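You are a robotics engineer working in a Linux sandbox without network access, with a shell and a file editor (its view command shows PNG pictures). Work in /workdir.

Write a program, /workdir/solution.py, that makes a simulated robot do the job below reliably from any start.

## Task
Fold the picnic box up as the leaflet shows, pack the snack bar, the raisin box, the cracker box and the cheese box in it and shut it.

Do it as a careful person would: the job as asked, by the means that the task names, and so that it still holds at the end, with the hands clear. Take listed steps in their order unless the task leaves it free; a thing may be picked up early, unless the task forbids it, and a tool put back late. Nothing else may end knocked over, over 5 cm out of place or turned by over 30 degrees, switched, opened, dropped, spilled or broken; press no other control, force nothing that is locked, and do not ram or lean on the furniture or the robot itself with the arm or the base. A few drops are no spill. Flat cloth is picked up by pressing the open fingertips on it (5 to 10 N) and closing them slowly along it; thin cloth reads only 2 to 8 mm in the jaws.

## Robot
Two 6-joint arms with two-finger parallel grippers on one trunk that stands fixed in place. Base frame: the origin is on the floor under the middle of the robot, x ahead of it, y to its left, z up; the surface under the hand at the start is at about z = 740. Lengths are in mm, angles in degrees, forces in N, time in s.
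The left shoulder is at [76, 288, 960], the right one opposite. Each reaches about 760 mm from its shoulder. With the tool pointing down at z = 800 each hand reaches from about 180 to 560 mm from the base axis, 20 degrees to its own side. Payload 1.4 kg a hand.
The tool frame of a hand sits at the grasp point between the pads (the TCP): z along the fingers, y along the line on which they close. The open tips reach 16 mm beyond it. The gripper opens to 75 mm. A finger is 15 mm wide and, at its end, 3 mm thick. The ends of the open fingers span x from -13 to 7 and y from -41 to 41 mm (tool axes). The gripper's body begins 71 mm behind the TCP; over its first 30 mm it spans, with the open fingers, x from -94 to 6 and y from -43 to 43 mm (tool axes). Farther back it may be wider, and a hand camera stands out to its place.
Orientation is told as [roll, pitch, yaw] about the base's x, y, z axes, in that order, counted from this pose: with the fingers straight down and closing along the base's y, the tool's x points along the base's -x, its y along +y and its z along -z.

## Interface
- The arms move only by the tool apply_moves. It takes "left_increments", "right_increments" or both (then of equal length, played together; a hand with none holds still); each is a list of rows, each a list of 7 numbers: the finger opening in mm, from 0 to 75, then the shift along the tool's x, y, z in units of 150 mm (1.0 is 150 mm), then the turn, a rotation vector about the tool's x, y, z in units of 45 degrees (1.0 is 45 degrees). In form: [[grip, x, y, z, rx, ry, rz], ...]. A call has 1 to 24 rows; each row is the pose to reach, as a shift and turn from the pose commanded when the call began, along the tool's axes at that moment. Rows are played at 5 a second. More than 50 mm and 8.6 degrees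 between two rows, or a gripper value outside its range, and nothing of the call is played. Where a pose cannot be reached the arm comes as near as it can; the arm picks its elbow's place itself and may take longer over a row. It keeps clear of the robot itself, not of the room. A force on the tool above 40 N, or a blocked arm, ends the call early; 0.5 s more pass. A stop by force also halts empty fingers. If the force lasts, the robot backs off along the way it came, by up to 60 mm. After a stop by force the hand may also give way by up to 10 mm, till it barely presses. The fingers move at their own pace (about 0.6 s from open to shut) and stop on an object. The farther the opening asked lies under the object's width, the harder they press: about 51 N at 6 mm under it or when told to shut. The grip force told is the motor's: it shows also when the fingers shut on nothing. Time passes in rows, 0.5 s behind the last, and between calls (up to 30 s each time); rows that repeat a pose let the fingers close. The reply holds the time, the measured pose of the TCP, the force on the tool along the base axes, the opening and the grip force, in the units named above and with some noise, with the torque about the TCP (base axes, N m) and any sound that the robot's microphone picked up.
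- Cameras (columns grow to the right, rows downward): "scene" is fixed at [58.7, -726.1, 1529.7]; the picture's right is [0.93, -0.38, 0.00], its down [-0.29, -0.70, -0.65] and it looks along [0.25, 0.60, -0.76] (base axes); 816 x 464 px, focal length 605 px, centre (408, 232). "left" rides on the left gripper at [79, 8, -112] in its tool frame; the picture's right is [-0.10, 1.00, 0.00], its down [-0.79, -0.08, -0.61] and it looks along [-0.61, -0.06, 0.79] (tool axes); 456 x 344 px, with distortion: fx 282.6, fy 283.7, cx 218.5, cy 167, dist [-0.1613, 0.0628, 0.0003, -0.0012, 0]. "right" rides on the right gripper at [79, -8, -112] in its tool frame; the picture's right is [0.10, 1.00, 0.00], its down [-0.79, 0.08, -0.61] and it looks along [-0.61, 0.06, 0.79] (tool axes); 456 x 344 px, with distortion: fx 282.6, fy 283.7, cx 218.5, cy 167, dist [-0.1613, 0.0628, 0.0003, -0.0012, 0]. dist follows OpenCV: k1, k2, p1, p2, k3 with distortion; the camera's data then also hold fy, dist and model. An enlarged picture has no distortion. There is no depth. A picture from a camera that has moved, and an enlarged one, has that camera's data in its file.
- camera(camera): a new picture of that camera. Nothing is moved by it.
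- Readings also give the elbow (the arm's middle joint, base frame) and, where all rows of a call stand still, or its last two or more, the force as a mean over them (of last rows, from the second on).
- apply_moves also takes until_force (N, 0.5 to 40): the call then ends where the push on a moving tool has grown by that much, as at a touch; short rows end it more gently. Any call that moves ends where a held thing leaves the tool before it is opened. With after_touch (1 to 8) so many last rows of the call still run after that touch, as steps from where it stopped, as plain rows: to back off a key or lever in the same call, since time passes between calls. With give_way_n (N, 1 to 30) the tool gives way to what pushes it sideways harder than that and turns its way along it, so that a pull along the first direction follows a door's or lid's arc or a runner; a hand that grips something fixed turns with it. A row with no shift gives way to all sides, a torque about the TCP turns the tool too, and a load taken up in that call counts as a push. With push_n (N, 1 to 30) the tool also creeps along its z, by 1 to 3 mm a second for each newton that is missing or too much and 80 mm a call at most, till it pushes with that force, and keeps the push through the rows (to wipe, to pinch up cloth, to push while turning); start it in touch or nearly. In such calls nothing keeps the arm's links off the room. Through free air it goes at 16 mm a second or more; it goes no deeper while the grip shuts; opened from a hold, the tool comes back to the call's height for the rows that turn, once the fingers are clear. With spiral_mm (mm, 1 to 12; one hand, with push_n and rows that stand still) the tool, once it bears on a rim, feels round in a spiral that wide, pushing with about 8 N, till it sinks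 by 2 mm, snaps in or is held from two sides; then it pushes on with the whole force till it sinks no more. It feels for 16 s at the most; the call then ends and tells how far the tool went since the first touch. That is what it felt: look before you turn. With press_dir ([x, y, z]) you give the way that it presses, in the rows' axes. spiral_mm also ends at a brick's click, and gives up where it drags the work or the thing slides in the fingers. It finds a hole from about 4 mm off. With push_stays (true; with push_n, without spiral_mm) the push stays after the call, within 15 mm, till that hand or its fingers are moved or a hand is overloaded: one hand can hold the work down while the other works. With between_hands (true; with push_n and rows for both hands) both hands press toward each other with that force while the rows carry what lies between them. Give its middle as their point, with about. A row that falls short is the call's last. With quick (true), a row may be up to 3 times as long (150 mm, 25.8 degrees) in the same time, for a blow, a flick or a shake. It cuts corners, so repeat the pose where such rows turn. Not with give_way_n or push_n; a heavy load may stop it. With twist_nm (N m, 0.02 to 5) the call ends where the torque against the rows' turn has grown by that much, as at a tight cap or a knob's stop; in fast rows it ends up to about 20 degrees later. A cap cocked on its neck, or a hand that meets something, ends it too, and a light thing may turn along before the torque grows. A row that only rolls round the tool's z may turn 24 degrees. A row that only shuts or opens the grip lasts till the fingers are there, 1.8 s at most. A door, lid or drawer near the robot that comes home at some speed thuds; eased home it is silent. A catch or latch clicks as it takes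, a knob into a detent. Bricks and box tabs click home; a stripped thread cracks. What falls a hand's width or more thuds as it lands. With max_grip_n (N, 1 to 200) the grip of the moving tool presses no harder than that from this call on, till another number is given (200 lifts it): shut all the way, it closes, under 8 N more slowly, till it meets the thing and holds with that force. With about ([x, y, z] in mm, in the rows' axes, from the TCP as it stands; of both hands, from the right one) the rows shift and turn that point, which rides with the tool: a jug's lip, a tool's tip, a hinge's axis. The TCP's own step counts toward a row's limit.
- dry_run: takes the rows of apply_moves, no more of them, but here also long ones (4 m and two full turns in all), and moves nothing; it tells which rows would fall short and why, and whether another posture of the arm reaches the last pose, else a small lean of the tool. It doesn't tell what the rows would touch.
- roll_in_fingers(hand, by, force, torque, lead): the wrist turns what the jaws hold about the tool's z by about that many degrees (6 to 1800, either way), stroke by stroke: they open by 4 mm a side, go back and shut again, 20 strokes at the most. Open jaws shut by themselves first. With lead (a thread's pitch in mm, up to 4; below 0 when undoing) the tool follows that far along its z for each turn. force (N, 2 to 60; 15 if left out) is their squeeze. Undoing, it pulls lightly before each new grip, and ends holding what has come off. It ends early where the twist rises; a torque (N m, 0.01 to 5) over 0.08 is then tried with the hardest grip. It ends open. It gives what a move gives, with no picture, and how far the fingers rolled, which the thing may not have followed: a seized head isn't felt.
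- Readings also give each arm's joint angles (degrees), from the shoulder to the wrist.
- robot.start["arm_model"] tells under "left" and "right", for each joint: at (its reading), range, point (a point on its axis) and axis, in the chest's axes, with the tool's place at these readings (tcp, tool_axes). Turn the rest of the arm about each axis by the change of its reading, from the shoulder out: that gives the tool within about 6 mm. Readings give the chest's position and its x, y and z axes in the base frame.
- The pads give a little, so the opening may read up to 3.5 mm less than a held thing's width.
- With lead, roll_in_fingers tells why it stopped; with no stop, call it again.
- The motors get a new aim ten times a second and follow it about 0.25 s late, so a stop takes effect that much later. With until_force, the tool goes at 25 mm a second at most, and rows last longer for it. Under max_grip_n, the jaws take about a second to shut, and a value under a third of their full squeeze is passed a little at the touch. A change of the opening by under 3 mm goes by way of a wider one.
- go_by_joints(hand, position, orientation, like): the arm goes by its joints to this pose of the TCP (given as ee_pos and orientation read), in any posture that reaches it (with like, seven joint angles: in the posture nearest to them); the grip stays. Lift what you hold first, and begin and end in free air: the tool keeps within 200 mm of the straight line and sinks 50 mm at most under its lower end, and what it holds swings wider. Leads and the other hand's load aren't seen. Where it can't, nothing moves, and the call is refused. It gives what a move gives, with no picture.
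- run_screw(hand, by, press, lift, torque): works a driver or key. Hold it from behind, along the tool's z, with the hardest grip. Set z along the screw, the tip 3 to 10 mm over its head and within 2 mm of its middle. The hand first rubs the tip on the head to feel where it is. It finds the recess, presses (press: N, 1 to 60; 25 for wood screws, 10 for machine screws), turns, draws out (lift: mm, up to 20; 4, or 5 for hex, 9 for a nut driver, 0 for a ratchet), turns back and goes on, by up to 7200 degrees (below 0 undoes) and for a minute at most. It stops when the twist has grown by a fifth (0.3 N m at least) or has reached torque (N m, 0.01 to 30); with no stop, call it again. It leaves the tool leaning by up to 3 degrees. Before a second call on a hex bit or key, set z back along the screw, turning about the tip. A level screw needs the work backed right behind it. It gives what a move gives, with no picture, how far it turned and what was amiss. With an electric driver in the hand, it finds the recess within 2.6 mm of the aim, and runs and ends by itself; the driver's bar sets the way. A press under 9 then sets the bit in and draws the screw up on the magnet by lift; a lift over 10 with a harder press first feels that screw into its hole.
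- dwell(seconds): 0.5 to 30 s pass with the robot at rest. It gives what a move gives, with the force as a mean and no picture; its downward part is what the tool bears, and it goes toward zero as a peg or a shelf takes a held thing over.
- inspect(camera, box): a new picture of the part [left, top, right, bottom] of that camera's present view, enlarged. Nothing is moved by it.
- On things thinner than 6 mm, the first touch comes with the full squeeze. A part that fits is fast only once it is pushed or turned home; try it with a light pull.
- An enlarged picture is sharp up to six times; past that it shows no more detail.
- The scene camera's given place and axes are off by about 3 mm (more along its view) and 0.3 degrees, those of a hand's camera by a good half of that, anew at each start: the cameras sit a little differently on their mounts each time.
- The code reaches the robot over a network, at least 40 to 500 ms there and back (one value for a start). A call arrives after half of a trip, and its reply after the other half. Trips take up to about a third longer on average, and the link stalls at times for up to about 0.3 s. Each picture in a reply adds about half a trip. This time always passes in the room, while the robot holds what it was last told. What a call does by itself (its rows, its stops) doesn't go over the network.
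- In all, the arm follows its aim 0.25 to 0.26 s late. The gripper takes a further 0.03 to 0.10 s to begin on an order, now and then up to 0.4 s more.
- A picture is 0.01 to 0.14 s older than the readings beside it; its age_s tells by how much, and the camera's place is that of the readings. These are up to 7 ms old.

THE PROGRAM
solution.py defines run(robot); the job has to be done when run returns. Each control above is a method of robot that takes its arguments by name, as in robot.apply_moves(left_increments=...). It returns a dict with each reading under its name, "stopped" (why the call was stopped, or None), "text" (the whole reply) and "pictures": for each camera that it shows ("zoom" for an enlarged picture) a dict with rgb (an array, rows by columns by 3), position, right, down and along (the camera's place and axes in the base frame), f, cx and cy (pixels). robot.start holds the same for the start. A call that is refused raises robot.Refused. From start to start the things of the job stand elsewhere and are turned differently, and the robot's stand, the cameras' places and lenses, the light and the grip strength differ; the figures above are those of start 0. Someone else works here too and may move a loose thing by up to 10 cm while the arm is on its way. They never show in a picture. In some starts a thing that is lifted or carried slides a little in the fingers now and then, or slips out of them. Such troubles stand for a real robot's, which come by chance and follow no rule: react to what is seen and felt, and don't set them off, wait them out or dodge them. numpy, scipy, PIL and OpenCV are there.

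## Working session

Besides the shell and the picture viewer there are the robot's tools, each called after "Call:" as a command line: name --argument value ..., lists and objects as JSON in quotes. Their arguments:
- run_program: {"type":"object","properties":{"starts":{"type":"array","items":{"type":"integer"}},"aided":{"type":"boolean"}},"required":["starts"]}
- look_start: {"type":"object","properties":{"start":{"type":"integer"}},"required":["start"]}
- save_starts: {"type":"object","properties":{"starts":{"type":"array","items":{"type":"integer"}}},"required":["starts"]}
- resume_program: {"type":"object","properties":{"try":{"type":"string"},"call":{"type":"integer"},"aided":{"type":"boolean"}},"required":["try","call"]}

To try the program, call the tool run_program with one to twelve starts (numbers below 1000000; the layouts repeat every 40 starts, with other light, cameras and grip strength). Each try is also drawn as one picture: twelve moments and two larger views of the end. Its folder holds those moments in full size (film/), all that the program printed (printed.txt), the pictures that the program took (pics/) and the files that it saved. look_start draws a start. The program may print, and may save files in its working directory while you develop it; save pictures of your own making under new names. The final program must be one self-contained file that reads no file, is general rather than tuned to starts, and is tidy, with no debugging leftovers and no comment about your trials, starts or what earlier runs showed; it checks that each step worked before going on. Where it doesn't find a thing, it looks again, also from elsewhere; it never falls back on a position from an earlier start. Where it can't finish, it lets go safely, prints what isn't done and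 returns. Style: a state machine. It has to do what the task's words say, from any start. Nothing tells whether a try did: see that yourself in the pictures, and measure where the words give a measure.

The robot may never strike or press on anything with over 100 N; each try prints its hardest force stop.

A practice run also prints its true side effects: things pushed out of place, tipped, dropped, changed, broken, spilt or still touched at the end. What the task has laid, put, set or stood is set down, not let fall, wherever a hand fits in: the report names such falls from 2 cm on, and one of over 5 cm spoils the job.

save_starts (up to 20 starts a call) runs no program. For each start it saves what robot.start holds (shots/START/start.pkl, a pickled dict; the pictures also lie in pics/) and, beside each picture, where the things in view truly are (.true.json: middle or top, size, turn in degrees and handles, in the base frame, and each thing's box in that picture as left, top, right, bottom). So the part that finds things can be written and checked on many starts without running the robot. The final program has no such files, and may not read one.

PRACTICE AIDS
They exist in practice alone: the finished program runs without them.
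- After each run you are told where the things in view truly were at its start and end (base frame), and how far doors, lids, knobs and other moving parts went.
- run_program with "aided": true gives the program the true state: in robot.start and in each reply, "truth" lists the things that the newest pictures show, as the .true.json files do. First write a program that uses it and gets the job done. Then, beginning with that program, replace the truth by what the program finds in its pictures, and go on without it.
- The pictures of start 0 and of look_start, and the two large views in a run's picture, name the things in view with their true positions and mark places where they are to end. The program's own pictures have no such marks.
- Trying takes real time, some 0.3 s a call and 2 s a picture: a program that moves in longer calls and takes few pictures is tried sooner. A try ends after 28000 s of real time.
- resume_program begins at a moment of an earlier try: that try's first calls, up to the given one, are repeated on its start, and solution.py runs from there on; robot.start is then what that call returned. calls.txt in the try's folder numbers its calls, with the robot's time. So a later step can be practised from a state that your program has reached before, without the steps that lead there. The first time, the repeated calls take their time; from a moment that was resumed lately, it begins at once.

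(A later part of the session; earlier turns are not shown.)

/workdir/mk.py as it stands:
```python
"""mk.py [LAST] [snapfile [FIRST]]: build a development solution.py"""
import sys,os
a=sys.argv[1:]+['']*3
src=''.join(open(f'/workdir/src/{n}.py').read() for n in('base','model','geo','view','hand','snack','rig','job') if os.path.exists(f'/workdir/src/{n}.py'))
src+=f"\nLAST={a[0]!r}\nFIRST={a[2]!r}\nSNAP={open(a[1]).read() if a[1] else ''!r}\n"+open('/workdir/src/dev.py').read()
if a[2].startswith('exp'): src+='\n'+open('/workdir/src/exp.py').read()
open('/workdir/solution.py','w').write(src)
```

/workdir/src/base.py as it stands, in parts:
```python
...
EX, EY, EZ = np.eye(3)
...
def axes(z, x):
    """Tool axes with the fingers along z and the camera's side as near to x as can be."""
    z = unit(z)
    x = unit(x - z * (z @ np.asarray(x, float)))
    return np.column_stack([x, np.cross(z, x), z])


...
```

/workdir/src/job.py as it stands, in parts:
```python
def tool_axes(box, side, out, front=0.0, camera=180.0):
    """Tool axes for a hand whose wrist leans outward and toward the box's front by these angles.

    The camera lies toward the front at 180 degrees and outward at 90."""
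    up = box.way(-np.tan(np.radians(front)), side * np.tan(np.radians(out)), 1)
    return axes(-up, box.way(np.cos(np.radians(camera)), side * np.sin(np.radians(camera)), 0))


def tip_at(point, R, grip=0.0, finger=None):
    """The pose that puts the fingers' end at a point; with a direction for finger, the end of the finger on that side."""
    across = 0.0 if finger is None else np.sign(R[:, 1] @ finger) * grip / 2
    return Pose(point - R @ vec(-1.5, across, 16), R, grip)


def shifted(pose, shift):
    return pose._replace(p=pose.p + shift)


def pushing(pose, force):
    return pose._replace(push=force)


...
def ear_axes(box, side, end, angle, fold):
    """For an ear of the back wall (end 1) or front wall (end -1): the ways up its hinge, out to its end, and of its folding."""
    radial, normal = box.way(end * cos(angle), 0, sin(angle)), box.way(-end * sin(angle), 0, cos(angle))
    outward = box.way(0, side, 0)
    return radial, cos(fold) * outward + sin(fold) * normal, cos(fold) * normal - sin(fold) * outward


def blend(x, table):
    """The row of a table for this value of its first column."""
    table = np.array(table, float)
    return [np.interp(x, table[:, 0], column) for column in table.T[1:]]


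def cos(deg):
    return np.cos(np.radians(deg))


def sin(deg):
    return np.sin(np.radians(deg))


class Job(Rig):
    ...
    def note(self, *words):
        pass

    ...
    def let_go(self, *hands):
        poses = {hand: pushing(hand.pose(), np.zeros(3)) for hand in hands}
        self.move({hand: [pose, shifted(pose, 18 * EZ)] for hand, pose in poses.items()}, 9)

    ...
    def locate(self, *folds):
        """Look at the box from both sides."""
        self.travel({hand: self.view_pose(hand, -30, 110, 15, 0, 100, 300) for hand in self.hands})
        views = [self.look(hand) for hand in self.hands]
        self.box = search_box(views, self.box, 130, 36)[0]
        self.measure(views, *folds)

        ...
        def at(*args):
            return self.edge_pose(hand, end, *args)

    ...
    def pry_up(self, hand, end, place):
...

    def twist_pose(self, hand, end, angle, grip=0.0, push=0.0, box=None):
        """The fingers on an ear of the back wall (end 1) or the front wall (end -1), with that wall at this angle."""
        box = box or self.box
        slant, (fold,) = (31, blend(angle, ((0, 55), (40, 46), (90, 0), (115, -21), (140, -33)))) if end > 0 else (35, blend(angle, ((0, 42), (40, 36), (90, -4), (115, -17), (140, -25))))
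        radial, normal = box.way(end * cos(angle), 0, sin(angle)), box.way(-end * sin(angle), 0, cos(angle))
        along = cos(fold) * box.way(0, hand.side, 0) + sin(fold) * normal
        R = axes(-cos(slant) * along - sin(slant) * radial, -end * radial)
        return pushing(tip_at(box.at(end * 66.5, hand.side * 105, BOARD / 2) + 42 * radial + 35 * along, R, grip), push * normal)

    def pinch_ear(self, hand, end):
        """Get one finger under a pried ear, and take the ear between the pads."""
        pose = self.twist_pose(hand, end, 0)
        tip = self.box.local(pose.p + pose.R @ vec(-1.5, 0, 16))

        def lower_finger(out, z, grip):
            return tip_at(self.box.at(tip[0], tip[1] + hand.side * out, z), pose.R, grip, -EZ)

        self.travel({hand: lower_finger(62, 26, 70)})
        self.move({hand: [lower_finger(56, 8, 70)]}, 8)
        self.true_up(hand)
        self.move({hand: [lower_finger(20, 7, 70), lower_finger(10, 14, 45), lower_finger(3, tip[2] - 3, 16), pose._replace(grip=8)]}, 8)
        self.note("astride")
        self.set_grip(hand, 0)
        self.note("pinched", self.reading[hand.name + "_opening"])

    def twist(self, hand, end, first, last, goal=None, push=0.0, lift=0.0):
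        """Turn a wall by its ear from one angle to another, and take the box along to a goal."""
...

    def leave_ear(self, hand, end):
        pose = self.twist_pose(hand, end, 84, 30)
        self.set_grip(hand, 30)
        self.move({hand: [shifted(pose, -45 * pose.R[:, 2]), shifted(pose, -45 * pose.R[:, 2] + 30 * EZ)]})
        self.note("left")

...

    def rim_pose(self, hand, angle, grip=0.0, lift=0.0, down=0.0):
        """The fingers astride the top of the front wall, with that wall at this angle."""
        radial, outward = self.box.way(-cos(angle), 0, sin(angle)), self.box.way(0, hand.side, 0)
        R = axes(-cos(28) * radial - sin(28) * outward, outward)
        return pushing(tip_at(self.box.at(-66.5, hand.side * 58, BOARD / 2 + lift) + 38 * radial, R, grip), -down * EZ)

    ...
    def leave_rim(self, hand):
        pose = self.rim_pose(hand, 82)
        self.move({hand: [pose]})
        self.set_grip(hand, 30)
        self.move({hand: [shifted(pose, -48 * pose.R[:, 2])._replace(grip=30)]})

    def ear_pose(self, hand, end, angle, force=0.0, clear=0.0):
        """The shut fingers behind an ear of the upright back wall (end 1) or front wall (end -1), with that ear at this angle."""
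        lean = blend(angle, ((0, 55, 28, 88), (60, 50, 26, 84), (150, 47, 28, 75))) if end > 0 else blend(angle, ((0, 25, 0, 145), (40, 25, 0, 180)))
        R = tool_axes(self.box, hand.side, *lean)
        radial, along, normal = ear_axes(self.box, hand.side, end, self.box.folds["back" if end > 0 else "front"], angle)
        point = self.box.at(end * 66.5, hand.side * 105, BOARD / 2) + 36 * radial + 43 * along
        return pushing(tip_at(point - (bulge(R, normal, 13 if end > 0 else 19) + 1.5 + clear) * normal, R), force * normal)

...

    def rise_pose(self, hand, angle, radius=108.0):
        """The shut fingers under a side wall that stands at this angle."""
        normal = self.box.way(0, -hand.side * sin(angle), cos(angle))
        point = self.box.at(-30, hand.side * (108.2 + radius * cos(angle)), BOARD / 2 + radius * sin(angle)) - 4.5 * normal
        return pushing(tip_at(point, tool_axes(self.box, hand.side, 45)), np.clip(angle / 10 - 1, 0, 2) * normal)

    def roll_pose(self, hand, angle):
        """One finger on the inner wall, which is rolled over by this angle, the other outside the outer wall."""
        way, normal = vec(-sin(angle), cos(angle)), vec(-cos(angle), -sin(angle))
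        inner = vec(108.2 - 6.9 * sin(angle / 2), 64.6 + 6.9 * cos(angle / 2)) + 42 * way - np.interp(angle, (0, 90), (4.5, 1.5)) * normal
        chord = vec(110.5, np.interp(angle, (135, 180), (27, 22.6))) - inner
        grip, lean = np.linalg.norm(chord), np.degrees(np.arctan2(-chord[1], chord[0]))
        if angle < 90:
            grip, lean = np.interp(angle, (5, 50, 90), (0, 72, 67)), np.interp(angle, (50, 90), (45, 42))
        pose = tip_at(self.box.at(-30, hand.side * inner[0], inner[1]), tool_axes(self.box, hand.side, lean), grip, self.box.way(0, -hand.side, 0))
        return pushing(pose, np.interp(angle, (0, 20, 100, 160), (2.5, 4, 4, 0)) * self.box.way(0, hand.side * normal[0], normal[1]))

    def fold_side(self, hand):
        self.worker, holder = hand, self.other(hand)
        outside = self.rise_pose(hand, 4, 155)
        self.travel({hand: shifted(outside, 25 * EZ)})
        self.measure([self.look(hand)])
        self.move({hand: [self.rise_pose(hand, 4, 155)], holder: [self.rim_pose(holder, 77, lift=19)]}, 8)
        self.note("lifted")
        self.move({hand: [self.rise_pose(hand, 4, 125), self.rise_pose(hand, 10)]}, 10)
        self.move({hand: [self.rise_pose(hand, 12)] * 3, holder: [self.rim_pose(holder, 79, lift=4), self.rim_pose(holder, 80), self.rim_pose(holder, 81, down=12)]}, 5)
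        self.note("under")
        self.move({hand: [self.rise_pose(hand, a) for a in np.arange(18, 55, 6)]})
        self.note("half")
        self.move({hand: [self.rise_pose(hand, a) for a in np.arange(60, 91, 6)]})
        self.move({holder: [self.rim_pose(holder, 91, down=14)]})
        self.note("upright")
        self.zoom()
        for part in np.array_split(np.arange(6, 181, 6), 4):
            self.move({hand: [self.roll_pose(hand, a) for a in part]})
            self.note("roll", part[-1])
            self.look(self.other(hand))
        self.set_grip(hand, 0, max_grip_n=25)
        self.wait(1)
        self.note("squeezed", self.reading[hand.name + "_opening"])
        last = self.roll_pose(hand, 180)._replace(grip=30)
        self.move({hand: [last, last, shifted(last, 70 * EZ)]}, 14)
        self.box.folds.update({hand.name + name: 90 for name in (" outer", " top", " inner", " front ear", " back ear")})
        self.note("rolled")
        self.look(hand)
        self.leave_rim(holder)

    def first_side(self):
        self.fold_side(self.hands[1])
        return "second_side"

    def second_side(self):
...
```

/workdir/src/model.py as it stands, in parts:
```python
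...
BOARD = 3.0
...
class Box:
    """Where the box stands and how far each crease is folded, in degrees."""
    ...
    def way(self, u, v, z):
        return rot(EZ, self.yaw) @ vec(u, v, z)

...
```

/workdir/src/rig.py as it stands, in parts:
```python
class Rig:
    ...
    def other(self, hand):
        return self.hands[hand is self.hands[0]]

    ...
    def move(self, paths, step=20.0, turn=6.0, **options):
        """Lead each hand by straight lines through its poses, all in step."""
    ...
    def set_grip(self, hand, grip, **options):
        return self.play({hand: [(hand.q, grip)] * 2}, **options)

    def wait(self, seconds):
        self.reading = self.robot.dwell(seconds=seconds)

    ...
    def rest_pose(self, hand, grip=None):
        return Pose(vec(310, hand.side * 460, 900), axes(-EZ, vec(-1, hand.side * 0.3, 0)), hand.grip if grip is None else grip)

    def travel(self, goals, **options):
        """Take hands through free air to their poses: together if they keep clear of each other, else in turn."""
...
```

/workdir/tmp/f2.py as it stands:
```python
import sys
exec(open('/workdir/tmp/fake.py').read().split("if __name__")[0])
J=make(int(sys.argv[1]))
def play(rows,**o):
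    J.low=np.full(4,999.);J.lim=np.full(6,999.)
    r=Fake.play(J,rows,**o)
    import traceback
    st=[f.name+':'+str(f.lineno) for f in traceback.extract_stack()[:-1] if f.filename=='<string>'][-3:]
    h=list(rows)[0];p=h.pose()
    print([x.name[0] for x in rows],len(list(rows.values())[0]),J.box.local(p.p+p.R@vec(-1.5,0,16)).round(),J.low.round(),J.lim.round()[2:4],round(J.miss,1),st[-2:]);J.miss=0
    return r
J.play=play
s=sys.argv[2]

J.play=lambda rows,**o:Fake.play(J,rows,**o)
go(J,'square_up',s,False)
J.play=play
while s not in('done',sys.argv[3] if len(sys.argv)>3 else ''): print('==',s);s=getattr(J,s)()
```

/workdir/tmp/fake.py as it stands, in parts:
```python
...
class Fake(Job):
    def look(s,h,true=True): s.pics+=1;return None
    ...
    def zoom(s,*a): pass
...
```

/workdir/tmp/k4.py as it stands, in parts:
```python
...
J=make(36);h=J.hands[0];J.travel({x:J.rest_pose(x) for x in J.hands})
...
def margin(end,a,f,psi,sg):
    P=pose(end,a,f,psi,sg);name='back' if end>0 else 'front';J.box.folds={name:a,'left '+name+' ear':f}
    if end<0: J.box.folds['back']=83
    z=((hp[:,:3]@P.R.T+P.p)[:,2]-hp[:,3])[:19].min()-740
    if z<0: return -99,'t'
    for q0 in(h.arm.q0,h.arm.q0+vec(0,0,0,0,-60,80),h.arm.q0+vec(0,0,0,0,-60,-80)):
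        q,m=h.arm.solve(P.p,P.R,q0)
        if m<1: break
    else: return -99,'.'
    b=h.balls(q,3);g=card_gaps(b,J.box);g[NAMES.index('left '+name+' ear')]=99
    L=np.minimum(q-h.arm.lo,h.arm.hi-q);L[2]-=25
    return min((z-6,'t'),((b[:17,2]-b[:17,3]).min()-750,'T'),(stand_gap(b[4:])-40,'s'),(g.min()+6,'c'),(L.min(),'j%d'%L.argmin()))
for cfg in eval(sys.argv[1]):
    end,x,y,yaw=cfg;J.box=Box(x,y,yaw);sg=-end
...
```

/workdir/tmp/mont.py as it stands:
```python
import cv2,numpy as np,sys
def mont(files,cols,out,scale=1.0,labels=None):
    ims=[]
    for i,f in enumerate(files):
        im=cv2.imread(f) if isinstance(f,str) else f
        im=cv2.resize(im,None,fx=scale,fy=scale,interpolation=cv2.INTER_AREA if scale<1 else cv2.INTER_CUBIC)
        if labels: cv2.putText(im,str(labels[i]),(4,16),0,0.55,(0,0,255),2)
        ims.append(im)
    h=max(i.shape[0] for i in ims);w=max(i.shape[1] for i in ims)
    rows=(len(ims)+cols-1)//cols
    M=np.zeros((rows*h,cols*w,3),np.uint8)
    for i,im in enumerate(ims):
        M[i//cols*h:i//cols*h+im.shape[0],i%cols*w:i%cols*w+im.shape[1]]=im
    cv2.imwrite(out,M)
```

Call:
resume_program --try "043_start36" --call 104 --aided true

```text
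start 36: the program ran to its end; ended at 286 s after 49 calls; force stops 1, the hardest at 41 N; side effects: picnic front is still touched; picnic right side is still touched; picnic right inner is still touched; picture: runs/045_start36/film.png
truly, at the start (base frame, mm): picnic box middle [418.0, 38.0, 741.0], turned -93.0 degrees; snack bar middle [623.0, 368.0, 750.0], turned 67.0 degrees; picnic box inside top [422.0, 38.0, 743.0], turned -93.0 degrees; raisin box middle [390.0, 379.0, 768.0], turned -180.0 degrees; cracker box middle [508.0, -349.0, 768.0], turned -51.0 degrees; cheese box middle [389.0, -328.0, 765.0], turned 152.0 degrees; picnic box left outer wall middle [425.0, 178.0, 741.0], turned to 0.0 degrees (shut 90.0, open 0.0); picnic box left wall top middle [427.0, 212.0, 741.0], turned to 0.0 degrees (shut 90.0, open 0.0); picnic box left front ear middle [328.0, 177.0, 741.0], turned to -0.0 degrees (shut 90.0, open 0.0); picnic box left inner wall middle [429.0, 247.0, 741.0], turned to 0.0 degrees (shut 90.0, open 0.0); picnic box left back ear middle [522.0, 168.0, 741.0], turned to 0.0 degrees (shut 90.0, open 0.0); picnic box front wall middle [321.0, 43.0, 741.0], turned to 0.0 degrees (shut 90.0, open 0.0); picnic box right front ear middle [315.0, -92.0, 741.0], turned to -0.0 degrees (shut 90.0, open 0.0); picnic box back wall middle [516.0, 33.0, 741.0], turned to -0.0 degrees (shut 90.0, open 0.0); picnic box right outer wall middle [411.0, -102.0, 741.0], turned to 0.0 degrees (shut 90.0, open 0.0); picnic box right wall top middle [409.0, -137.0, 741.0], turned to 0.0 degrees (shut 90.0, open 0.0)
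truly, at the end (base frame, mm): picnic box middle [402.0, 16.0, 741.0], turned -93.0 degrees; snack bar middle [623.0, 368.0, 750.0], turned 67.0 degrees; picnic box inside top [406.0, 15.0, 743.0], turned -93.0 degrees; cracker box middle [515.0, -341.0, 768.0], turned -67.0 degrees; cheese box middle [372.0, -360.0, 750.0], turned 152.0 degrees; picnic box right wall top middle [396.0, -92.0, 808.0], turned to 5.9 degrees (shut 90.0, open 0.0); picnic box right inner wall middle [398.0, -62.0, 801.0], turned to 102.5 degrees (shut 90.0, open 0.0); picnic box right front ear middle [360.0, -87.0, 771.0], turned to 89.8 degrees (shut 90.0, open 0.0); picnic box left front ear middle [373.0, 123.0, 771.0], turned to 88.4 degrees (shut 90.0, open 0.0); picnic box right outer wall middle [396.0, -92.0, 773.0], turned to 90.2 degrees (shut 90.0, open 0.0); picnic box front wall middle [337.0, 19.0, 773.0], turned to 91.7 degrees (shut 90.0, open 0.0); picnic box right back ear middle [444.0, -92.0, 780.0], turned to 90.0 degrees (shut 90.0, open 0.0); picnic box left outer wall middle [410.0, 155.0, 742.0], turned to 0.1 degrees (shut 90.0, open 0.0); picnic box left back ear middle [456.0, 122.0, 780.0], turned to 81.4 degrees (shut 90.0, open 0.0); picnic box left wall top middle [412.0, 190.0, 742.0], turned to 0.5 degrees (shut 90.0, open 0.0); picnic box back wall middle [479.0, 11.0, 772.0], turned to 71.7 degrees (shut 90.0, open 0.0)
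truly, parts that move: picnic box left outer wall turns from 90 (shut) to 0 (open) degrees: 0 at the start, 0 to 0.2 on the way, 0.1 at the end; picnic box left wall top turns from 90 (shut) to 0 (open) degrees: 0 at the start, 0 to 0.5 on the way, 0.5 at the end; picnic box left front ear turns from 90 (shut) to 0 (open) degrees: -0 at the start, -4.2 to 154.9 on the way, 88.4 at the end; picnic box left inner wall turns from 90 (shut) to 0 (open) degrees: 0 at the start, 0 to 0 on the way, 0 at the end; picnic box left back ear turns from 90 (shut) to 0 (open) degrees: 0 at the start, -1 to 143.4 on the way, 81.4 at the end; picnic box front wall turns from 90 (shut) to 0 (open) degrees: 0 at the start, 0 to 91.7 on the way, 91.7 at the end; picnic box right front ear turns from 90 (shut) to 0 (open) degrees: -0 at the start, -0 to 151.2 on the way, 89.8 at the end; picnic box back wall turns from 90 (shut) to 0 (open) degrees: -0 at the start, -0 to 72.4 on the way, 71.7 at the end
F [4, 0, -2] H 12 | 403 1 -6 LBE66 fr84 LFE88
117 ear 144 tip [55, 71, 48] d [5, -1, 4] a 1 F [-1, 2, 2] H 12 | 403 1 -6 LBE143 fr84 ba70 LFE88
118 creased tip [55, 71, 48] d [5, -1, 4] a 1 F [-1, 1, 0] H 12 | 403 1 -6 LBE143 fr84 ba70 LFE88
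119 ear in tip [42, 175, 82] d [0, 0, 0] a 0 F [-1, -1, -2] H 13 | 403 1 -6 fr84 LBE82 LFE88
== second_ears 122 t 226.0
126 rim 2.5 tip [-106, -198, 58] d [0, 0, 0] a 0 F [0, 0, 1] H 12 | 403 1 -5 LFE88 fr84 LBE82
128 ear 72 tip [-30, -120, 44] d [2, 5, 2] a 1 F [-4, -2, 1] H 11 | 403 1 -5 RFE71 LFE88 fr84 LBE81
129 ear 144 tip [-44, -72, 41] d [-5, 3, 1] a 1 F [1, 0, 0] H 12 | 403 1 -5 RFE151 LFE88 fr84 LBE81
130 creased tip [-44, -72, 41] d [-5, 3, 1] a 1 F [1, 0, 0] H 11 | 403 1 -5 RFE151 LFE88 fr84 LBE81
131 ear in tip [-32, -174, 73] d [1, -2, -3] a 0 F [0, 0, -2] H 12 | 403 1 -5 LFE88 fr84 RFE86 LBE81
134 ear 72 tip [40, -124, 49] d [-2, 4, 1] a 1 F [4, -1, -4] H 11 | 403 1 -5 RBE64 LFE88 fr84 RFE86 RW-20 LBE81
135 ear 144 tip [55, -72, 48] d [5, 0, 4] a 1 F [-3, -2, 0] H 11 | 403 1 -5 RBE138 LFE88 fr84 RFE86 ba70 RW-20
136 creased tip [55, -72, 48] d [5, 1, 4] a 1 F [-1, -1, 1] H 12 | 404 1 -5 RBE138 LFE88 fr84 RFE86 ba70 RW-20
137 ear in tip [42, -174, 81] d [0, 0, -1] a 0 F [0, 0, -1] H 11 | 404 1 -5 LFE88 fr84 RBE78 RW-20 RFE86 LBE81
== first_side 137 t 262.3
139 measure 38 est 402.3 -5.5 -5.1 {} sd [1.5, 1.0, 0.3] | 404 1 -5 LFE88 fr84 LBE81 ba70
140 lifted tip [-30, -263, 7] d [0, 0, -1] a 0 F [-2, 1, 1] H -1 | 401 2 -5 tilt 8 LFE88 fr70 LBE81 RFE86
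142 under tip [-26, -220, 15] d [4, -5, -5] a 2 F [2, -6, 0] H 25 | 402 16 -3 RI5 LFE88 fr82 RT5 RO5 LBE81 RFE86 RBE78
143 half tip [-29, -173, 85] d [1, 2, -1] a 0 F [0, -1, -2] H 26 | 402 16 -3 RI9 LFE88 fr82 RT10 RO40 RFE86 LBE81 RBE78
145 upright tip [-31, -110, 110] d [-1, 3, 1] a 0 F [0, -1, -1] H 26 | 402 16 -3 RI7 LFE88 RT7 fr92 RFE89 RO77 RBE84 LBE81
147 roll 48 tip [-30, -100, 77] d [0, 1, 0] a 0 F [1, 0, 3] H 25 | 402 16 -3 RT16 RI13 LFE88 RFE90 RO90 fr92 RBE92 LBE81
149 roll 96 tip [-31, -84, 49] d [-1, 1, 2] a 1 F [0, -3, 6] H 26 | 402 16 -3 RFE90 RT25 RO90 RI66 LFE88 fr92 RBE94 LBE81
151 roll 138 tip [-35, -77, 51] d [-5, 15, 19] a 6 F [0, -8, 27] H 27 | 402 16 -3 RT10 RI93 RFE111 RO91 LFE88 fr92 RBE92 LBE81
   ! 153 stopped in row 6 (right hand): the force on the tool passed its limit at 41 N (the reading
153 stopped tip [-34, -77, 53] d [-4, 28, 31] a 20 F [0, -8, 27] H 27 | 402 16 -3 RT6 RI102 RFE90 LFE88 RO90 fr92 RBE90 LBE81
TROUBLE dev abort
```

```bash
cd /workdir; ls runs/045_start36/ runs/045_start36/pics runs/045_start36/film; cat tmp/zm.py
```

```text
runs/045_start36/:
calls.txt
film
film.png
log.pkl
m139.pkl
pics
printed.txt
snap_first_ears_104.txt
snap_first_side_137.txt
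snap_second_ears_122.txt
solution.py
z139a.png
z146s.png

runs/045_start36/film:
00_187s.png
01_198s.png
02_198s.png
03_210s.png
04_223s.png
05_234s.png
06_234s.png
07_250s.png
08_266s.png
09_281s.png
10_281s.png
11_286s.png

runs/045_start36/pics:
136_right.json
136_right.png
177_right.json
177_right.png
184_zoom.json
184_zoom.png
186_left.json
186_left.png
189_left.json
189_left.png
191_left.json
191_left.png
import sys,glob,os;sys.path.insert(0,'/workdir/tmp')
from mont import *
d=sorted(glob.glob('/workdir/runs/*'))[-1]
sc=float(sys.argv[1]) if len(sys.argv)>1 else 0.5
fs=sorted(glob.glob(d+'/z*.png'))
if len(sys.argv)>2: fs=fs[int(sys.argv[2]):int(sys.argv[3])]
mont(fs,int(1650/(816*sc)),'/workdir/tmp/m1.png',sc,[os.path.basename(f)[:-4] for f in fs])
```

View /workdir/runs/045_start36/film.png

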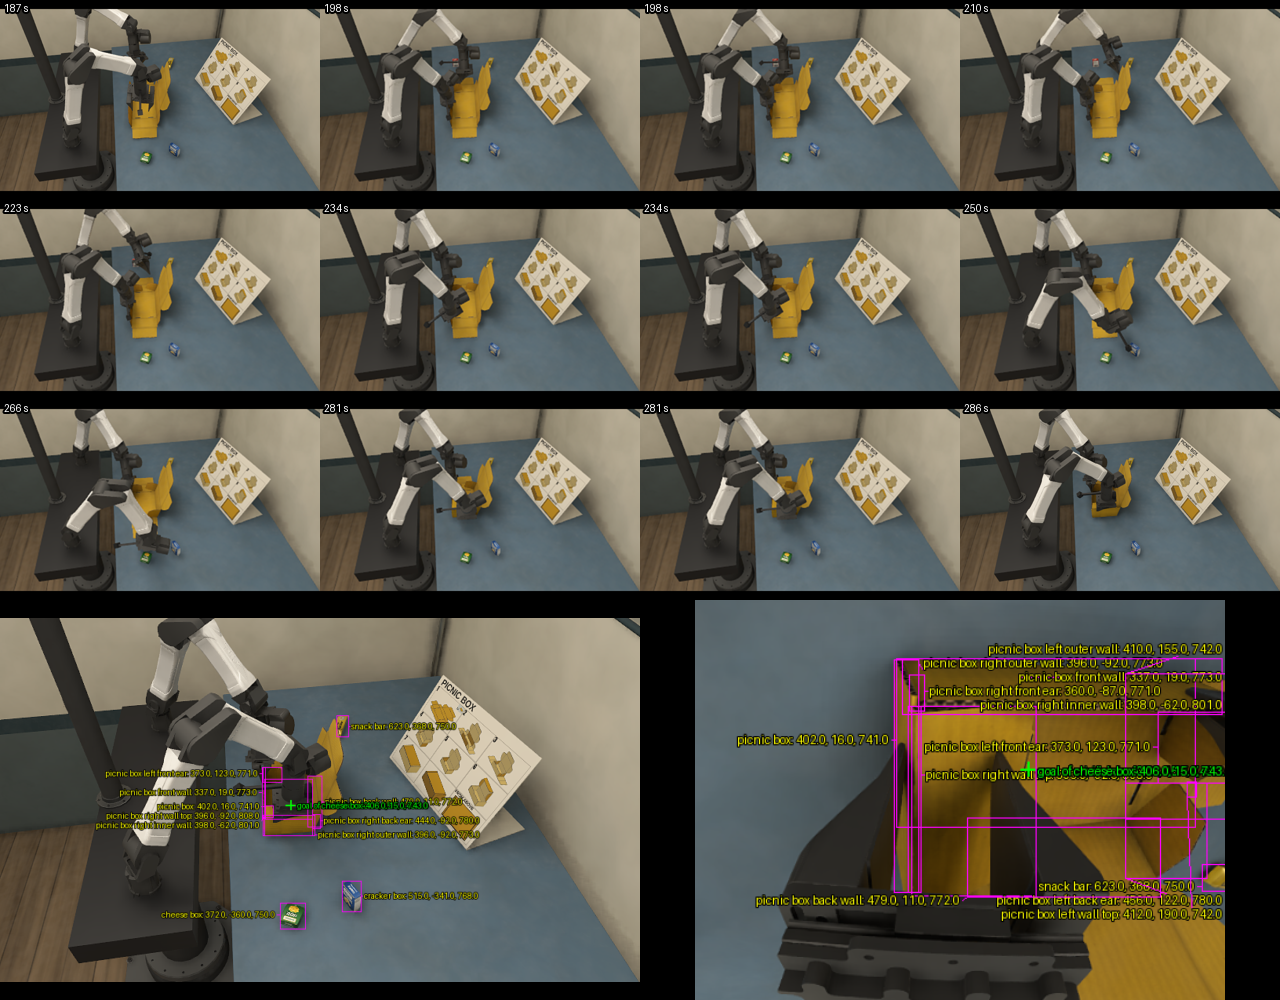

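```bash
cd /workdir
cat > tmp/k6.py <<'E'
exec(open('/workdir/tmp/k4.py').read().split("for cfg in")[0].replace("L[2]-=25","L[2]=min(q[2]-45,173-q[2])"))
end=int(sys.argv[1]);sg=-end;res=[]
for x in(320,380,440):
  for y in(-120,-40,40,120):
    for yaw in(-45,-30,-15,0,15,30,45):
      J.box=Box(x,y,yaw)
      m=max((margin(end,156,f,31 if end>0 else 35,sg),f) for f in(-60,-48,-36,-24))
      if m[0][0]>-5: res.append((round(m[0][0]),m[0][1],m[1],x,y,yaw))
for r in sorted(res,reverse=True)[:14]: print(r)
E
python3 tmp/k6.py 1 > tmp/o1.txt & python3 tmp/k6.py -1 > tmp/o2.txt; wait; paste tmp/o1.txt tmp/o2.txt
```

```text
(32, 'c', -60, 440, -40, 45)	(11, 'j5', -24, 320, 120, 0)
(32, 'c', -60, 440, -120, 45)	(8, 'j5', -24, 380, 120, 0)
(32, 'c', -60, 380, -120, 30)	(7, 's', -36, 440, -120, 45)
(28, 'j5', -60, 440, 40, 45)	(7, 'j5', -24, 320, 40, -15)
(26, 'j5', -60, 440, -120, 30)	(4, 'j3', -24, 320, 120, -15)
(24, 'j5', -60, 380, -40, 30)	(3, 'j5', -36, 440, -40, 45)
(22, 'c', -48, 440, -40, 30)	(2, 'j5', -36, 380, 120, -15)
(18, 'j5', -48, 380, -120, 15)	(2, 'j5', -36, 320, 40, -30)
(13, 'j5', -60, 440, 120, 45)	(2, 'j3', -36, 320, 120, -30)
(13, 'c', -36, 440, 40, 30)	(2, 'c', -60, 440, 40, 45)
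(13, 'c', -36, 440, -120, 15)	(1, 'j5', -60, 440, -120, 30)
(13, 'c', -36, 380, -40, 15)	(1, 'j3', -24, 440, 120, 0)
(12, 'j5', -36, 320, -120, 0)	(1, 'c', -48, 320, 120, -45)
(11, 'j5', -36, 440, -40, 15)	(0, 'j3', -24, 380, 40, -15)
```

```bash
cd /workdir; python3 - <<'E'
s=open('src/job.py').read()
a=s.index('    def twist_pose(self'); b=s.index('    def pinch_ear(self')
s=s[:a]+'''    def twist_pose(self, hand, end, angle, grip=0.0, push=0.0):
        """The fingers on an ear of the back wall (end 1) or the front wall (end -1), with that wall at this angle."""
        if end > 0:
            slant, radius, out = 28, 38, 39
            fold, lift = blend(angle, ((0, 55, 0), (40, 46, 0), (62, 30, 0), (84, 5, 13), (96, -6, 13), (120, -25, 0), (158, -44, 0)))
        else:
            slant, radius, out = 35, 42, 35
            fold, lift = blend(angle, ((0, 42, 0), (40, 36, 0), (90, -4, 0), (115, -17, 0), (140, -25, 0)))
        radial, along, _ = ear_axes(self.box, hand.side, end, angle, fold)
        R = axes(-cos(slant) * along - sin(slant) * radial, -end * radial)
        point = self.box.at(end * 66.5, hand.side * 105, BOARD / 2 + lift) + radius * radial + out * along
        return pushing(tip_at(point, R, grip), push * self.box.way(-end * sin(angle), 0, cos(angle)))

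'''+s[b:]
a=s.index('    def leave_ear(self'); b=s.index('    def rim_pose(self')
s=s[:a]+'''    def leave_ear(self, hand):
        pose = hand.pose()._replace(grip=30)
        self.set_grip(hand, 30)
        self.move({hand: [shifted(pose, -45 * pose.R[:, 2]), shifted(pose, -45 * pose.R[:, 2] + 30 * EZ)]})
        self.note("left")

    def raise_back(self):
        self.pry_up(self.worker, 1, (0, 30, 60, 20, 0))
        return "crease_back"

    def crease_back(self):
        hand, holder = self.worker, self.other(self.worker)
        self.pinch_ear(hand, 1)
        self.twist(hand, 1, 0, 62, push=3)
        self.let_go(holder)
        self.travel({holder: self.rest_pose(holder)})
        self.twist(hand, 1, 62, 96, (370, -50 * hand.side, 16 * hand.side))
        self.twist(hand, 1, 96, 135, (410, -70 * hand.side, 22 * hand.side))
        self.twist(hand, 1, 135, 160)
        self.zoom()
        self.wait(5)
        self.note("creased")
        self.twist(hand, 1, 160, 110, (440, -20 * hand.side, 22 * hand.side))
        self.twist(hand, 1, 110, 92, (450, 0, 22 * hand.side), lift=-5)
        self.leave_ear(hand)
        self.worker = holder
        self.box.folds["back"] = 88
        self.locate("back", "lid", hand.name + " back ear")
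        return "raise_front"

    def raise_front(self):
        self.pry_up(self.worker, -1, (12, 60, 0, 30, 14))
        return "crease_front"

    def crease_front(self):
        hand, holder = self.worker, self.other(self.worker)
        self.pinch_ear(hand, -1)
        for first, last in ((0, 70), (70, 130)):
            self.twist(hand, -1, first, last, push=3)
        self.wait(4)
        self.twist(hand, -1, 130, 76)
        self.let_go(holder)
        self.travel({holder: self.rest_pose(holder)})
        self.twist(hand, -1, 76, 76, (416, 0, 4 * hand.side), lift=3)
        self.leave_ear(hand)
        self.locate("front", "back", "lid", hand.name + " front ear")
        self.front_rest = self.box.folds["front"]
        return "first_ears"

'''+s[b:]
s=s.replace('''        pose = self.rim_pose(hand, 82)
        self.move({hand: [pose]})''','''        pose = self.rim_pose(hand, self.front_rest)
        self.box.folds["front"] = self.front_rest
        self.move({hand: [pose]})''')
s=s.replace("tool_axes(self.box, hand.side, 45)), np.clip(angle / 10 - 1, 0, 2) * normal)","tool_axes(self.box, hand.side, np.interp(angle, (20, 60), (58, 45)))), np.clip(angle / 10 - 1, 0, 2) * normal)")
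s=s.replace('''    def rise_pose(self, hand, angle, radius=108.0):
        """The shut fingers under a side wall that stands at this angle."""
''','''    def rise_pose(self, hand, angle, radius=None):
        """The shut fingers under a side wall that stands at this angle."""
        radius = radius or np.interp(angle, (20, 50), (116, 108))
''')
a=s.index('        self.move({hand: [self.rise_pose(hand, 4, 155)], holder'); b=s.index('        self.note("under")')
s=s[:a]+'''        self.move({hand: [self.rise_pose(hand, 4, 150)], holder: [self.rim_pose(holder, self.front_rest - 9, lift=19)]}, 8)
        self.note("lifted")
        self.move({hand: [self.rise_pose(hand, 5), self.rise_pose(hand, 12)]}, 10)
        self.move({hand: [self.rise_pose(hand, 12)] * 3, holder: [self.rim_pose(holder, 76, lift=4), self.rim_pose(holder, 79), self.rim_pose(holder, 81, down=10)]}, 5)
'''+s[b:]
s=s.replace("self.rim_pose(holder, 91, down=14)","self.rim_pose(holder, 88, down=12)")
s=s.replace('''        self.fold_side(self.hands[1])
        return "second_side"''','''        self.fold_side(self.hands[1])
        self.front_rest = 85
        return "second_side"''')
s=s.replace("            self.look(self.other(hand))\n","")
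open('src/job.py','w').write(s)
E
python3 tmp/fake.py "[36,2]" square_up ; python3 mk.py second_side runs/043_start36/snap_crease_back_*.txt; ls runs/043_start36/snap*
```

```text
36 418 38 -3
  square_up      t  14 cpu  1 stand/arm/table/leaf [ 75 118  70 500] lim [129  72  49   6  72  31] miss 0.0 
  raise_back     t  20 cpu  1 stand/arm/table/leaf [120  56  66 500] lim [136  73  53  38  67  44] miss 0.0 
  crease_back    t  44 cpu  1 stand/arm/table/leaf [ 88 113  18 500] lim [124  55  26  25  28  18] miss 0.0  r:right wing-12 r:right wing-3 r:right wing-6 r:right wing-9
  raise_front    t  19 cpu  1 stand/arm/table/leaf [168  90  41 500] lim [133  67  56  31  73  62] miss 0.0 
  crease_front   t  42 cpu  2 stand/arm/table/leaf [101 153  17 500] lim [125  48  35   7  31  22] miss 0.0 
  first_ears     t  40 cpu  1 stand/arm/table/leaf [ 53 100  40 500] lim [134  81  34  37  35  25] miss 0.0  l:left wing-3 l:left wing-6 l:left wing-9 l:lid-3 l:lid-6 l:lid-9 l:tuck-6
  second_ears    t  37 cpu  1 stand/arm/table/leaf [ 90 102  41 500] lim [130  76  36  44  32  15] miss 0.0  r:lid-3 r:right wing-3 r:right wing-6 r:right wing-9
  first_side     t  32 cpu  1 stand/arm/table/leaf [103  96  18 500] lim [126  53  35  18  30  21] miss 0.0  r:lid-15 r:lid-18 r:lid-21 r:lid-3 r:lid-6 r:right wing-12 r:right wing-18 r:right wing-21 r:right wing-3 r:right wing-6 r:right wing-9 r:tuck-12 r:tuck-21 r:tuck-36 r:tuck-9
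  second_side    t  38 cpu  1 stand/arm/table/leaf [108 100  17 500] lim [127  63  38  18  28  55] miss 0.0  l:left wing-12 l:left wing-15 l:left wing-3 l:left wing-6 l:left wing-9 l:lid-12 l:lid-15 l:lid-18 l:lid-21 l:lid-3 l:lid-6 l:lid-9 l:tuck-21 l:tuck-30 l:tuck-33 l:tuck-36 l:tuck-9
2 272 -73 16
  square_up      t  13 cpu  1 stand/arm/table/leaf [ 75  93  79 500] lim [124  85  38   7  73  30] miss 0.0 
  raise_back     t  20 cpu  1 stand/arm/table/leaf [ 76  55  67 500] lim [132  80  44  40  67  49] miss 0.0 BAD
  crease_back    t  44 cpu  2 stand/arm/table/leaf [ 42 111  18 500] lim [125  64  16  28  28  18] miss 0.0  l:left wing-12 l:left wing-3 l:left wing-6 l:left wing-9
  raise_front    t  19 cpu  1 stand/arm/table/leaf [168  90  41 500] lim [133  67  56  31  73  62] miss 0.0 
  crease_front   t  42 cpu  2 stand/arm/table/leaf [102 152  17 500] lim [125  48  35   7  31  22] miss 0.0 
  first_ears     t  40 cpu  1 stand/arm/table/leaf [ 90 102  41 500] lim [130  76  38  36  32  15] miss 0.0  l:left wing-3 l:left wing-6 l:left wing-9 l:lid-3
  second_ears    t  37 cpu  1 stand/arm/table/leaf [ 53 100  40 500] lim [134  81  34  50  35  25] miss 0.0  r:lid-3 r:lid-6 r:lid-9 r:right wing-3 r:right wing-6 r:right wing-9 r:tuck-6
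  first_side     t  33 cpu  1 stand/arm/table/leaf [108 101  17 500] lim [127  63  35  30  28  28] miss 0.0  r:lid-12 r:lid-15 r:lid-18 r:lid-21 r:lid-3 r:lid-6 r:lid-9 r:right wing-12 r:right wing-15 r:right wing-3 r:right wing-6 r:right wing-9 r:tuck-21 r:tuck-30 r:tuck-33 r:tuck-36 r:tuck-9
  second_side    t  38 cpu  1 stand/arm/table/leaf [111  96  18 500] lim [130  53  38  18  30  57] miss 0.0  l:left wing-12 l:left wing-18 l:left wing-21 l:left wing-3 l:left wing-6 l:left wing-9 l:lid-15 l:lid-18 l:lid-21 l:lid-3 l:lid-6 l:tuck-12 l:tuck-21 l:tuck-36 l:tuck-9 r:lid-3 r:tuck-3
runs/043_start36/snap_crease_back_52.txt
runs/043_start36/snap_crease_front_85.txt
runs/043_start36/snap_first_ears_104.txt
runs/043_start36/snap_raise_back_41.txt
runs/043_start36/snap_raise_front_74.txt
```

```bash
cd /workdir; sed -i "s/J.low=np.full(4,999.);J.lim=np.full(6,999.)$/J.low=np.full(4,999.);J.lim=np.full(6,999.);J.hit=set()/; s/round(J.miss,1),st\[-2:\])/round(J.miss,1),st[-2][:-5],*sorted(J.hit))/" tmp/f2.py; python3 tmp/f2.py 36 second_ears second_side | cut -c1-200 | tail -28
```

```text
['l'] 2 [-76.  58.  38.] [116. 196.  94. 500.] [40. 83.] 0 take_rim
['l'] 2 [-82.  71.  29.] [121. 200.  92. 500.] [43. 83.] 0.0 take_rim
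['r'] 6 [ -96. -148.   35.] [ 90. 152.  95. 500.] [47. 56.] 0.0 fold_ears
['r'] 14 [ -29. -118.   44.] [106. 160.  99. 500.] [53. 52.] 0.0 fold_ears r:right wing-3
['r'] 9 [-47. -71.  42.] [135. 114. 102. 500.] [73. 51.] 0.0 fold_ears r:lid-3 r:right wing-6 r:right wing-9
['r'] 8 [ -33. -172.   76.] [142. 123. 103. 500.] [72. 45.] 0.0 fold_ears r:right wing-3 r:right wing-9
['r'] 15 [  94. -198.   62.] [163. 216.  58. 500.] [68. 44.] 0 fold_ears
['r'] 5 [  84. -148.   37.] [237. 206.  41. 500.] [61. 77.] 0.0 fold_ears
['r'] 9 [  25. -120.   40.] [183. 154.  41. 500.] [44. 73.] 0.0 fold_ears
['r'] 9 [ 46. -70.  45.] [169. 102.  59. 500.] [42. 64.] 0.0 fold_ears
['r'] 8 [  31. -174.   74.] [169. 107.  58. 500.] [42. 65.] 0.0 fold_ears
== first_side
['r'] 15 [ -30. -263.   33.] [160. 210.  29. 500.] [50. 18.] 0 fold_side
['r', 'l'] 4 [ -30. -258.    7.] [104. 326.  24. 500.] [36. 19.] 0.0 fold_side
['r'] 6 [ -30. -222.   22.] [158. 308.  18. 500.] [78. 25.] 0.0 fold_side
['r', 'l'] 6 [ -30. -222.   22.] [103. 293.  32. 500.] [35. 30.] 0.0 fold_side
['r'] 7 [ -30. -171.   90.] [156. 223.  45. 500.] [76. 29.] 0.0 fold_side
['r'] 6 [ -30. -110.  112.] [163. 171. 128. 500.] [74. 39.] 0.0 fold_side
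['l'] 2 [-79.  72.  28.] [126. 157.  90. 500.] [47. 76.] 0.0 fold_side
['r'] 8 [ -31. -100.   75.] [155. 127. 115. 500.] [71. 45.] 0.0 fold_side r:right wing-3
['r'] 8 [-31. -91.  40.] [148. 124.  83. 500.] [70. 54.] 0.0 fold_side r:right wing-3
['r'] 7 [-30. -95.  30.] [148. 119.  89. 500.] [71. 48.] 0.0 fold_side r:lid-15 r:lid-3 r:lid-6 r:right wing-3 r:right wing-6 r:tuck-12
['r'] 7 [ -30. -105.   23.] [146. 104. 106. 500.] [79. 40.] 0.0 fold_side r:lid-15 r:lid-18 r:lid-21 r:right wing-12 r:right wing-18 r:right wing-21 r:right wing-6 r:tuck-21 r:tuck-36
['r'] 2 [ -30. -105.   23.] [146. 104. 109. 500.] [84. 40.] 0 fold_side r:lid-21 r:right wing-18 r:tuck-36
['r'] 7 [ -30. -105.   93.] [146.  96. 109. 500.] [78. 28.] 0.0 fold_side r:lid-21 r:lid-3 r:lid-6 r:right wing-18 r:right wing-3 r:right wing-6 r:right wing-9 r:tuck-36 r:tuck-9
['l'] 2 [-76.  58.  38.] [125.  99.  92. 500.] [45. 80.] 0.0 leave_rim
['l'] 2 [-76.  58.  38.] [116. 107.  94. 500.] [40. 83.] 0 leave_rim
['l'] 3 [-86.  81.  79.] [111. 113. 108. 500.] [38. 79.] 0.0 leave_rim
```

```bash
cd /workdir; python3 - <<'E'
s=open('src/job.py').read()
s=s.replace("np.interp(angle, (20, 60), (58, 45))))","*blend(angle, ((20, 58, 0), (70, 45, 14)))))")
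s=s.replace("self.box.at(-30, hand.side * inner[0], inner[1]), tool_axes(self.box, hand.side, lean), grip","self.box.at(-22, hand.side * inner[0], inner[1]), tool_axes(self.box, hand.side, lean, 17), grip")
s=s.replace("self.box.at(-30, hand.side * (108.2 + radius","self.box.at(-22, hand.side * (108.2 + radius")
s=s.replace("blend(angle, ((0, 25, 0, 145), (40, 25, 0, 180)))","blend(angle, ((0, 25, 0, 145), (40, 25, 3, 180), (90, 25, 12, 180)))")
s=s.replace("(416, 0, 4 * hand.side)","(420, 0, -2 * hand.side)")
open('src/job.py','w').write(s)
E
python3 tmp/fake.py "[36]" square_up |tail -4; python3 mk.py second_side runs/043_start36/snap_crease_back_52.txt
```

```text
  first_ears     t  40 cpu  1 stand/arm/table/leaf [ 84 102  41 500] lim [131  76  39  36  33  17] miss 0.0 
  second_ears    t  37 cpu  1 stand/arm/table/leaf [ 66 101  40 500] lim [133  79  37  48  34  23] miss 0.0 
  first_side     t  32 cpu  1 stand/arm/table/leaf [110  79  17 500] lim [128  59  36  30  29  30] miss 0.0 
  second_side    t  38 cpu  1 stand/arm/table/leaf [118  82  18 500] lim [130  54  39  21  30  60] miss 0.0 
```

Call:
resume_program --try "043_start36" --call 52 --aided true

```text
start 36: the program ran to its end; ended at 191 s after 46 calls; force stops 0; side effects: none; picture: runs/046_start36/film.png
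truly, at the start (base frame, mm): picnic box middle [418.0, 38.0, 741.0], turned -93.0 degrees; snack bar middle [623.0, 368.0, 750.0], turned 67.0 degrees; picnic box inside top [422.0, 38.0, 743.0], turned -93.0 degrees; raisin box middle [390.0, 379.0, 768.0], turned -180.0 degrees; cracker box middle [508.0, -349.0, 768.0], turned -51.0 degrees; cheese box middle [389.0, -328.0, 765.0], turned 152.0 degrees; picnic box left outer wall middle [425.0, 178.0, 741.0], turned to 0.0 degrees (shut 90.0, open 0.0); picnic box left wall top middle [427.0, 212.0, 741.0], turned to 0.0 degrees (shut 90.0, open 0.0); picnic box left front ear middle [328.0, 177.0, 741.0], turned to -0.0 degrees (shut 90.0, open 0.0); picnic box left inner wall middle [429.0, 247.0, 741.0], turned to 0.0 degrees (shut 90.0, open 0.0); picnic box left back ear middle [522.0, 168.0, 741.0], turned to 0.0 degrees (shut 90.0, open 0.0); picnic box front wall middle [321.0, 43.0, 741.0], turned to 0.0 degrees (shut 90.0, open 0.0); picnic box right front ear middle [315.0, -92.0, 741.0], turned to -0.0 degrees (shut 90.0, open 0.0); picnic box back wall middle [516.0, 33.0, 741.0], turned to -0.0 degrees (shut 90.0, open 0.0); picnic box right outer wall middle [411.0, -102.0, 741.0], turned to 0.0 degrees (shut 90.0, open 0.0); picnic box right wall top middle [409.0, -137.0, 741.0], turned to 0.0 degrees (shut 90.0, open 0.0)
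truly, at the end (base frame, mm): picnic box middle [335.0, -15.0, 742.0], turned -132.0 degrees; snack bar middle [623.0, 368.0, 750.0], turned 67.0 degrees; picnic box inside top [338.0, -18.0, 744.0], turned -132.0 degrees; raisin box middle [390.0, 379.0, 768.0], turned -180.0 degrees; cracker box middle [508.0, -349.0, 768.0], turned -51.0 degrees; cheese box middle [372.0, -360.0, 750.0], turned 152.0 degrees; picnic box left front ear middle [360.0, 143.0, 764.0], turned to -5.0 degrees (shut 90.0, open 0.0); picnic box left inner wall middle [474.0, 141.0, 743.0], turned to 1.2 degrees (shut 90.0, open 0.0); picnic box left wall top middle [451.0, 115.0, 742.0], turned to 1.1 degrees (shut 90.0, open 0.0); picnic box right front ear middle [176.0, -41.0, 755.0], turned to -46.5 degrees (shut 90.0, open 0.0); picnic box right lid wing middle [310.0, -153.0, 873.0], turned to 1.1 degrees (shut 90.0, open 0.0); picnic box left outer wall middle [428.0, 89.0, 742.0], turned to 0.5 degrees (shut 90.0, open 0.0); picnic box right outer wall middle [242.0, -120.0, 743.0], turned to -1.5 degrees (shut 90.0, open 0.0); picnic box right wall top middle [219.0, -146.0, 742.0], turned to 0.3 degrees (shut 90.0, open 0.0); picnic box right inner wall middle [196.0, -171.0, 742.0], turned to 0.2 degrees (shut 90.0, open 0.0); picnic box right back ear middle [302.0, -165.0, 773.0], turned to -13.7 degrees (shut 90.0, open 0.0)
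truly, parts that move: picnic box left outer wall turns from 90 (shut) to 0 (open) degrees: 0 at the start, -0.1 to 2.5 on the way, 0.5 at the end; picnic box left wall top turns from 90 (shut) to 0 (open) degrees: 0 at the start, 0 to 2 on the way, 1.1 at the end; picnic box left front ear turns from 90 (shut) to 0 (open) degrees: -0 at the start, -44 to 72.9 on the way, -5 at the end; picnic box left inner wall turns from 90 (shut) to 0 (open) degrees: 0 at the start, 0 to 1.7 on the way, 1.2 at the end; picnic box left back ear turns from 90 (shut) to 0 (open) degrees: 0 at the start, -14.5 to 0 on the way, -11.8 at the end; picnic box front wall turns from 90 (shut) to 0 (open) degrees: 0 at the start, 0 to 95.2 on the way, 53.4 at the end; picnic box right front ear turns from 90 (shut) to 0 (open) degrees: -0 at the start, -95.2 to 2.5 on the way, -46.5 at the end; picnic box back wall turns from 90 (shut) to 0 (open) degrees: -0 at the start, -0 to 149.2 on the way, 92.5 at the end
 tilt 5 RBE-2 ba88 fr3
61 twist 135 2.1 [0.29, 0.13, 0.17] tip [51, -135, 45] d [-4, 3, 2] a 1 F [0, 0, 0] H -1 | 402 78 -20 tilt 1 RBE-31 ba133
62 twist 160 2.3 [0.43, 0.74, -0.13] tip [39, -117, 55] d [-1, 16, 15] a 5 F [0, 0, 8] H 0 | 399 94 -15 tilt 7 RBE-35 ba146 fr7
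64 creased tip [41, -121, 52] d [1, 12, 12] a 4 F [1, 0, 4] H 0 | 400 90 -16 tilt 5 RBE-39 RO2 RFE2 ba149 fr5
65 twist 110 2.1 [-0.18, 0.08, -0.04] tip [65, -145, 44] d [1, -2, -3] a 0 F [-2, 0, 1] H 0 | 432 26 -19 tilt 5 RBE-16 RO3 RW6 ba106 RFE2
66 twist 92 2.1 [-0.14, 0.1, 0.04] tip [67, -145, 45] d [0, -1, -3] a 0 F [0, 0, 1] H 0 | 484 10 -37 tilt 7 RBE-17 RW4 RO3 ba88
68 left tip [67, -184, 98] d [-1, 0, -1] a 0 F [-2, 2, 0] H 0 | 483 9 -37 RBE-14 ba85
71 measure 186 est 480.3 4.0 -37.3 {'RBE': 4, 'ba': 78, 'li': 22} sd [0.3, 0.3, 0.1, 0.6, 1.0, 5.1] | 483 9 -37 RBE-14
== raise_front 71 t 119.8
75 measure 44 est 482.1 4.0 -37.3 {} sd [1.0, 0.5, 0.3] | 483 9 -37 ba85 RBE-14
77 touch -1.1 tip [-92, 144, 1] d [-1, 2, -1] a 0 F [-3, 0, 11] H 25 | 483 9 -37 ba85 RBE-14
78 pry in tip [-91, 131, 0] d [0, -3, -3] a 1 F [6, 5, 16] H 24 | 483 9 -37 ba85 RBE-14
79 pry top tip [-91, 85, 43] d [0, -27, -7] a 5 F [8, -2, 0] H 24 | 483 9 -37 LFE73 ba85 RBE-14
81 measure 46 est 481.9 4.6 -37.4 {'LFE': 35} sd [1.0, 0.6, 0.3, 0.9] | 484 9 -37 LFE34 ba85 RBE-14
== crease_front 81 t 140.7
84 astride tip [-107, 131, 27] d [1, 0, 2] a 0 F [-3, 0, 1] H 24 | 484 9 -37 LFE41 ba85 RBE-14
85 pinched 2.1 tip [-107, 132, 26] d [1, 1, 1] a 0 F [-2, 0, 0] H 23 | 484 9 -37 LFE42 ba85 RBE-14
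86 twist 70 2.3 [0.04, -0.45, 0.1] tip [-57, 155, 38] d [17, 15, -6] a 27 F [-4, 6, 9] H 16 | 494 8 -41 LFE8 ba84 RBE-14 fr54
87 twist 130 2.5 [0.53, -0.91, -0.59] tip [-33, 152, 41] d [16, 14, -1] a 31 F [-9, 5, 12] H 12 | 507 0 -49 LFE-44 RBE-14 ba83 fr95
89 twist 76 2.3 [-0.43, 0.24, -0.16] tip [-56, 151, 31] d [16, 11, -13] a 25 F [6, 4, 3] H 18 | 497 3 -43 ba82 RBE-14 fr59
92 twist 76 2.1 [0.06, -0.11, 0.06] tip [-69, 142, 46] d [3, 2, 0] a 0 F [2, 0, -1] H 0 | 328 -18 -45 tilt 10 LFE-32 LO2 LT2 fr61 LBE-12 ba80 RFE-95
94 left tip [-73, 177, 102] d [1, 1, -1] a 0 F [1, 0, -2] H 0 | 335 -15 -42 LFE-5 fr53 LBE-12 ba76
97 measure 84 est 331.1 -20.3 -41.8 {'ba': 90, 'li': 6, 'LFE': -6, 'fr': 52} sd [1.1, 0.8, 0.3, 0.4, 0.8, 2.1, 0.3] | 335 -15 -42 tilt 1 LFE-5 RBE-14 ba92
== first_ears 97 t 184.8
   ! 98 row 16 (row 16: the arm would meet the robot's body; short by 31.0 mm and 0.0 degrees)
TROUBLE a hand was stopped on its way
```

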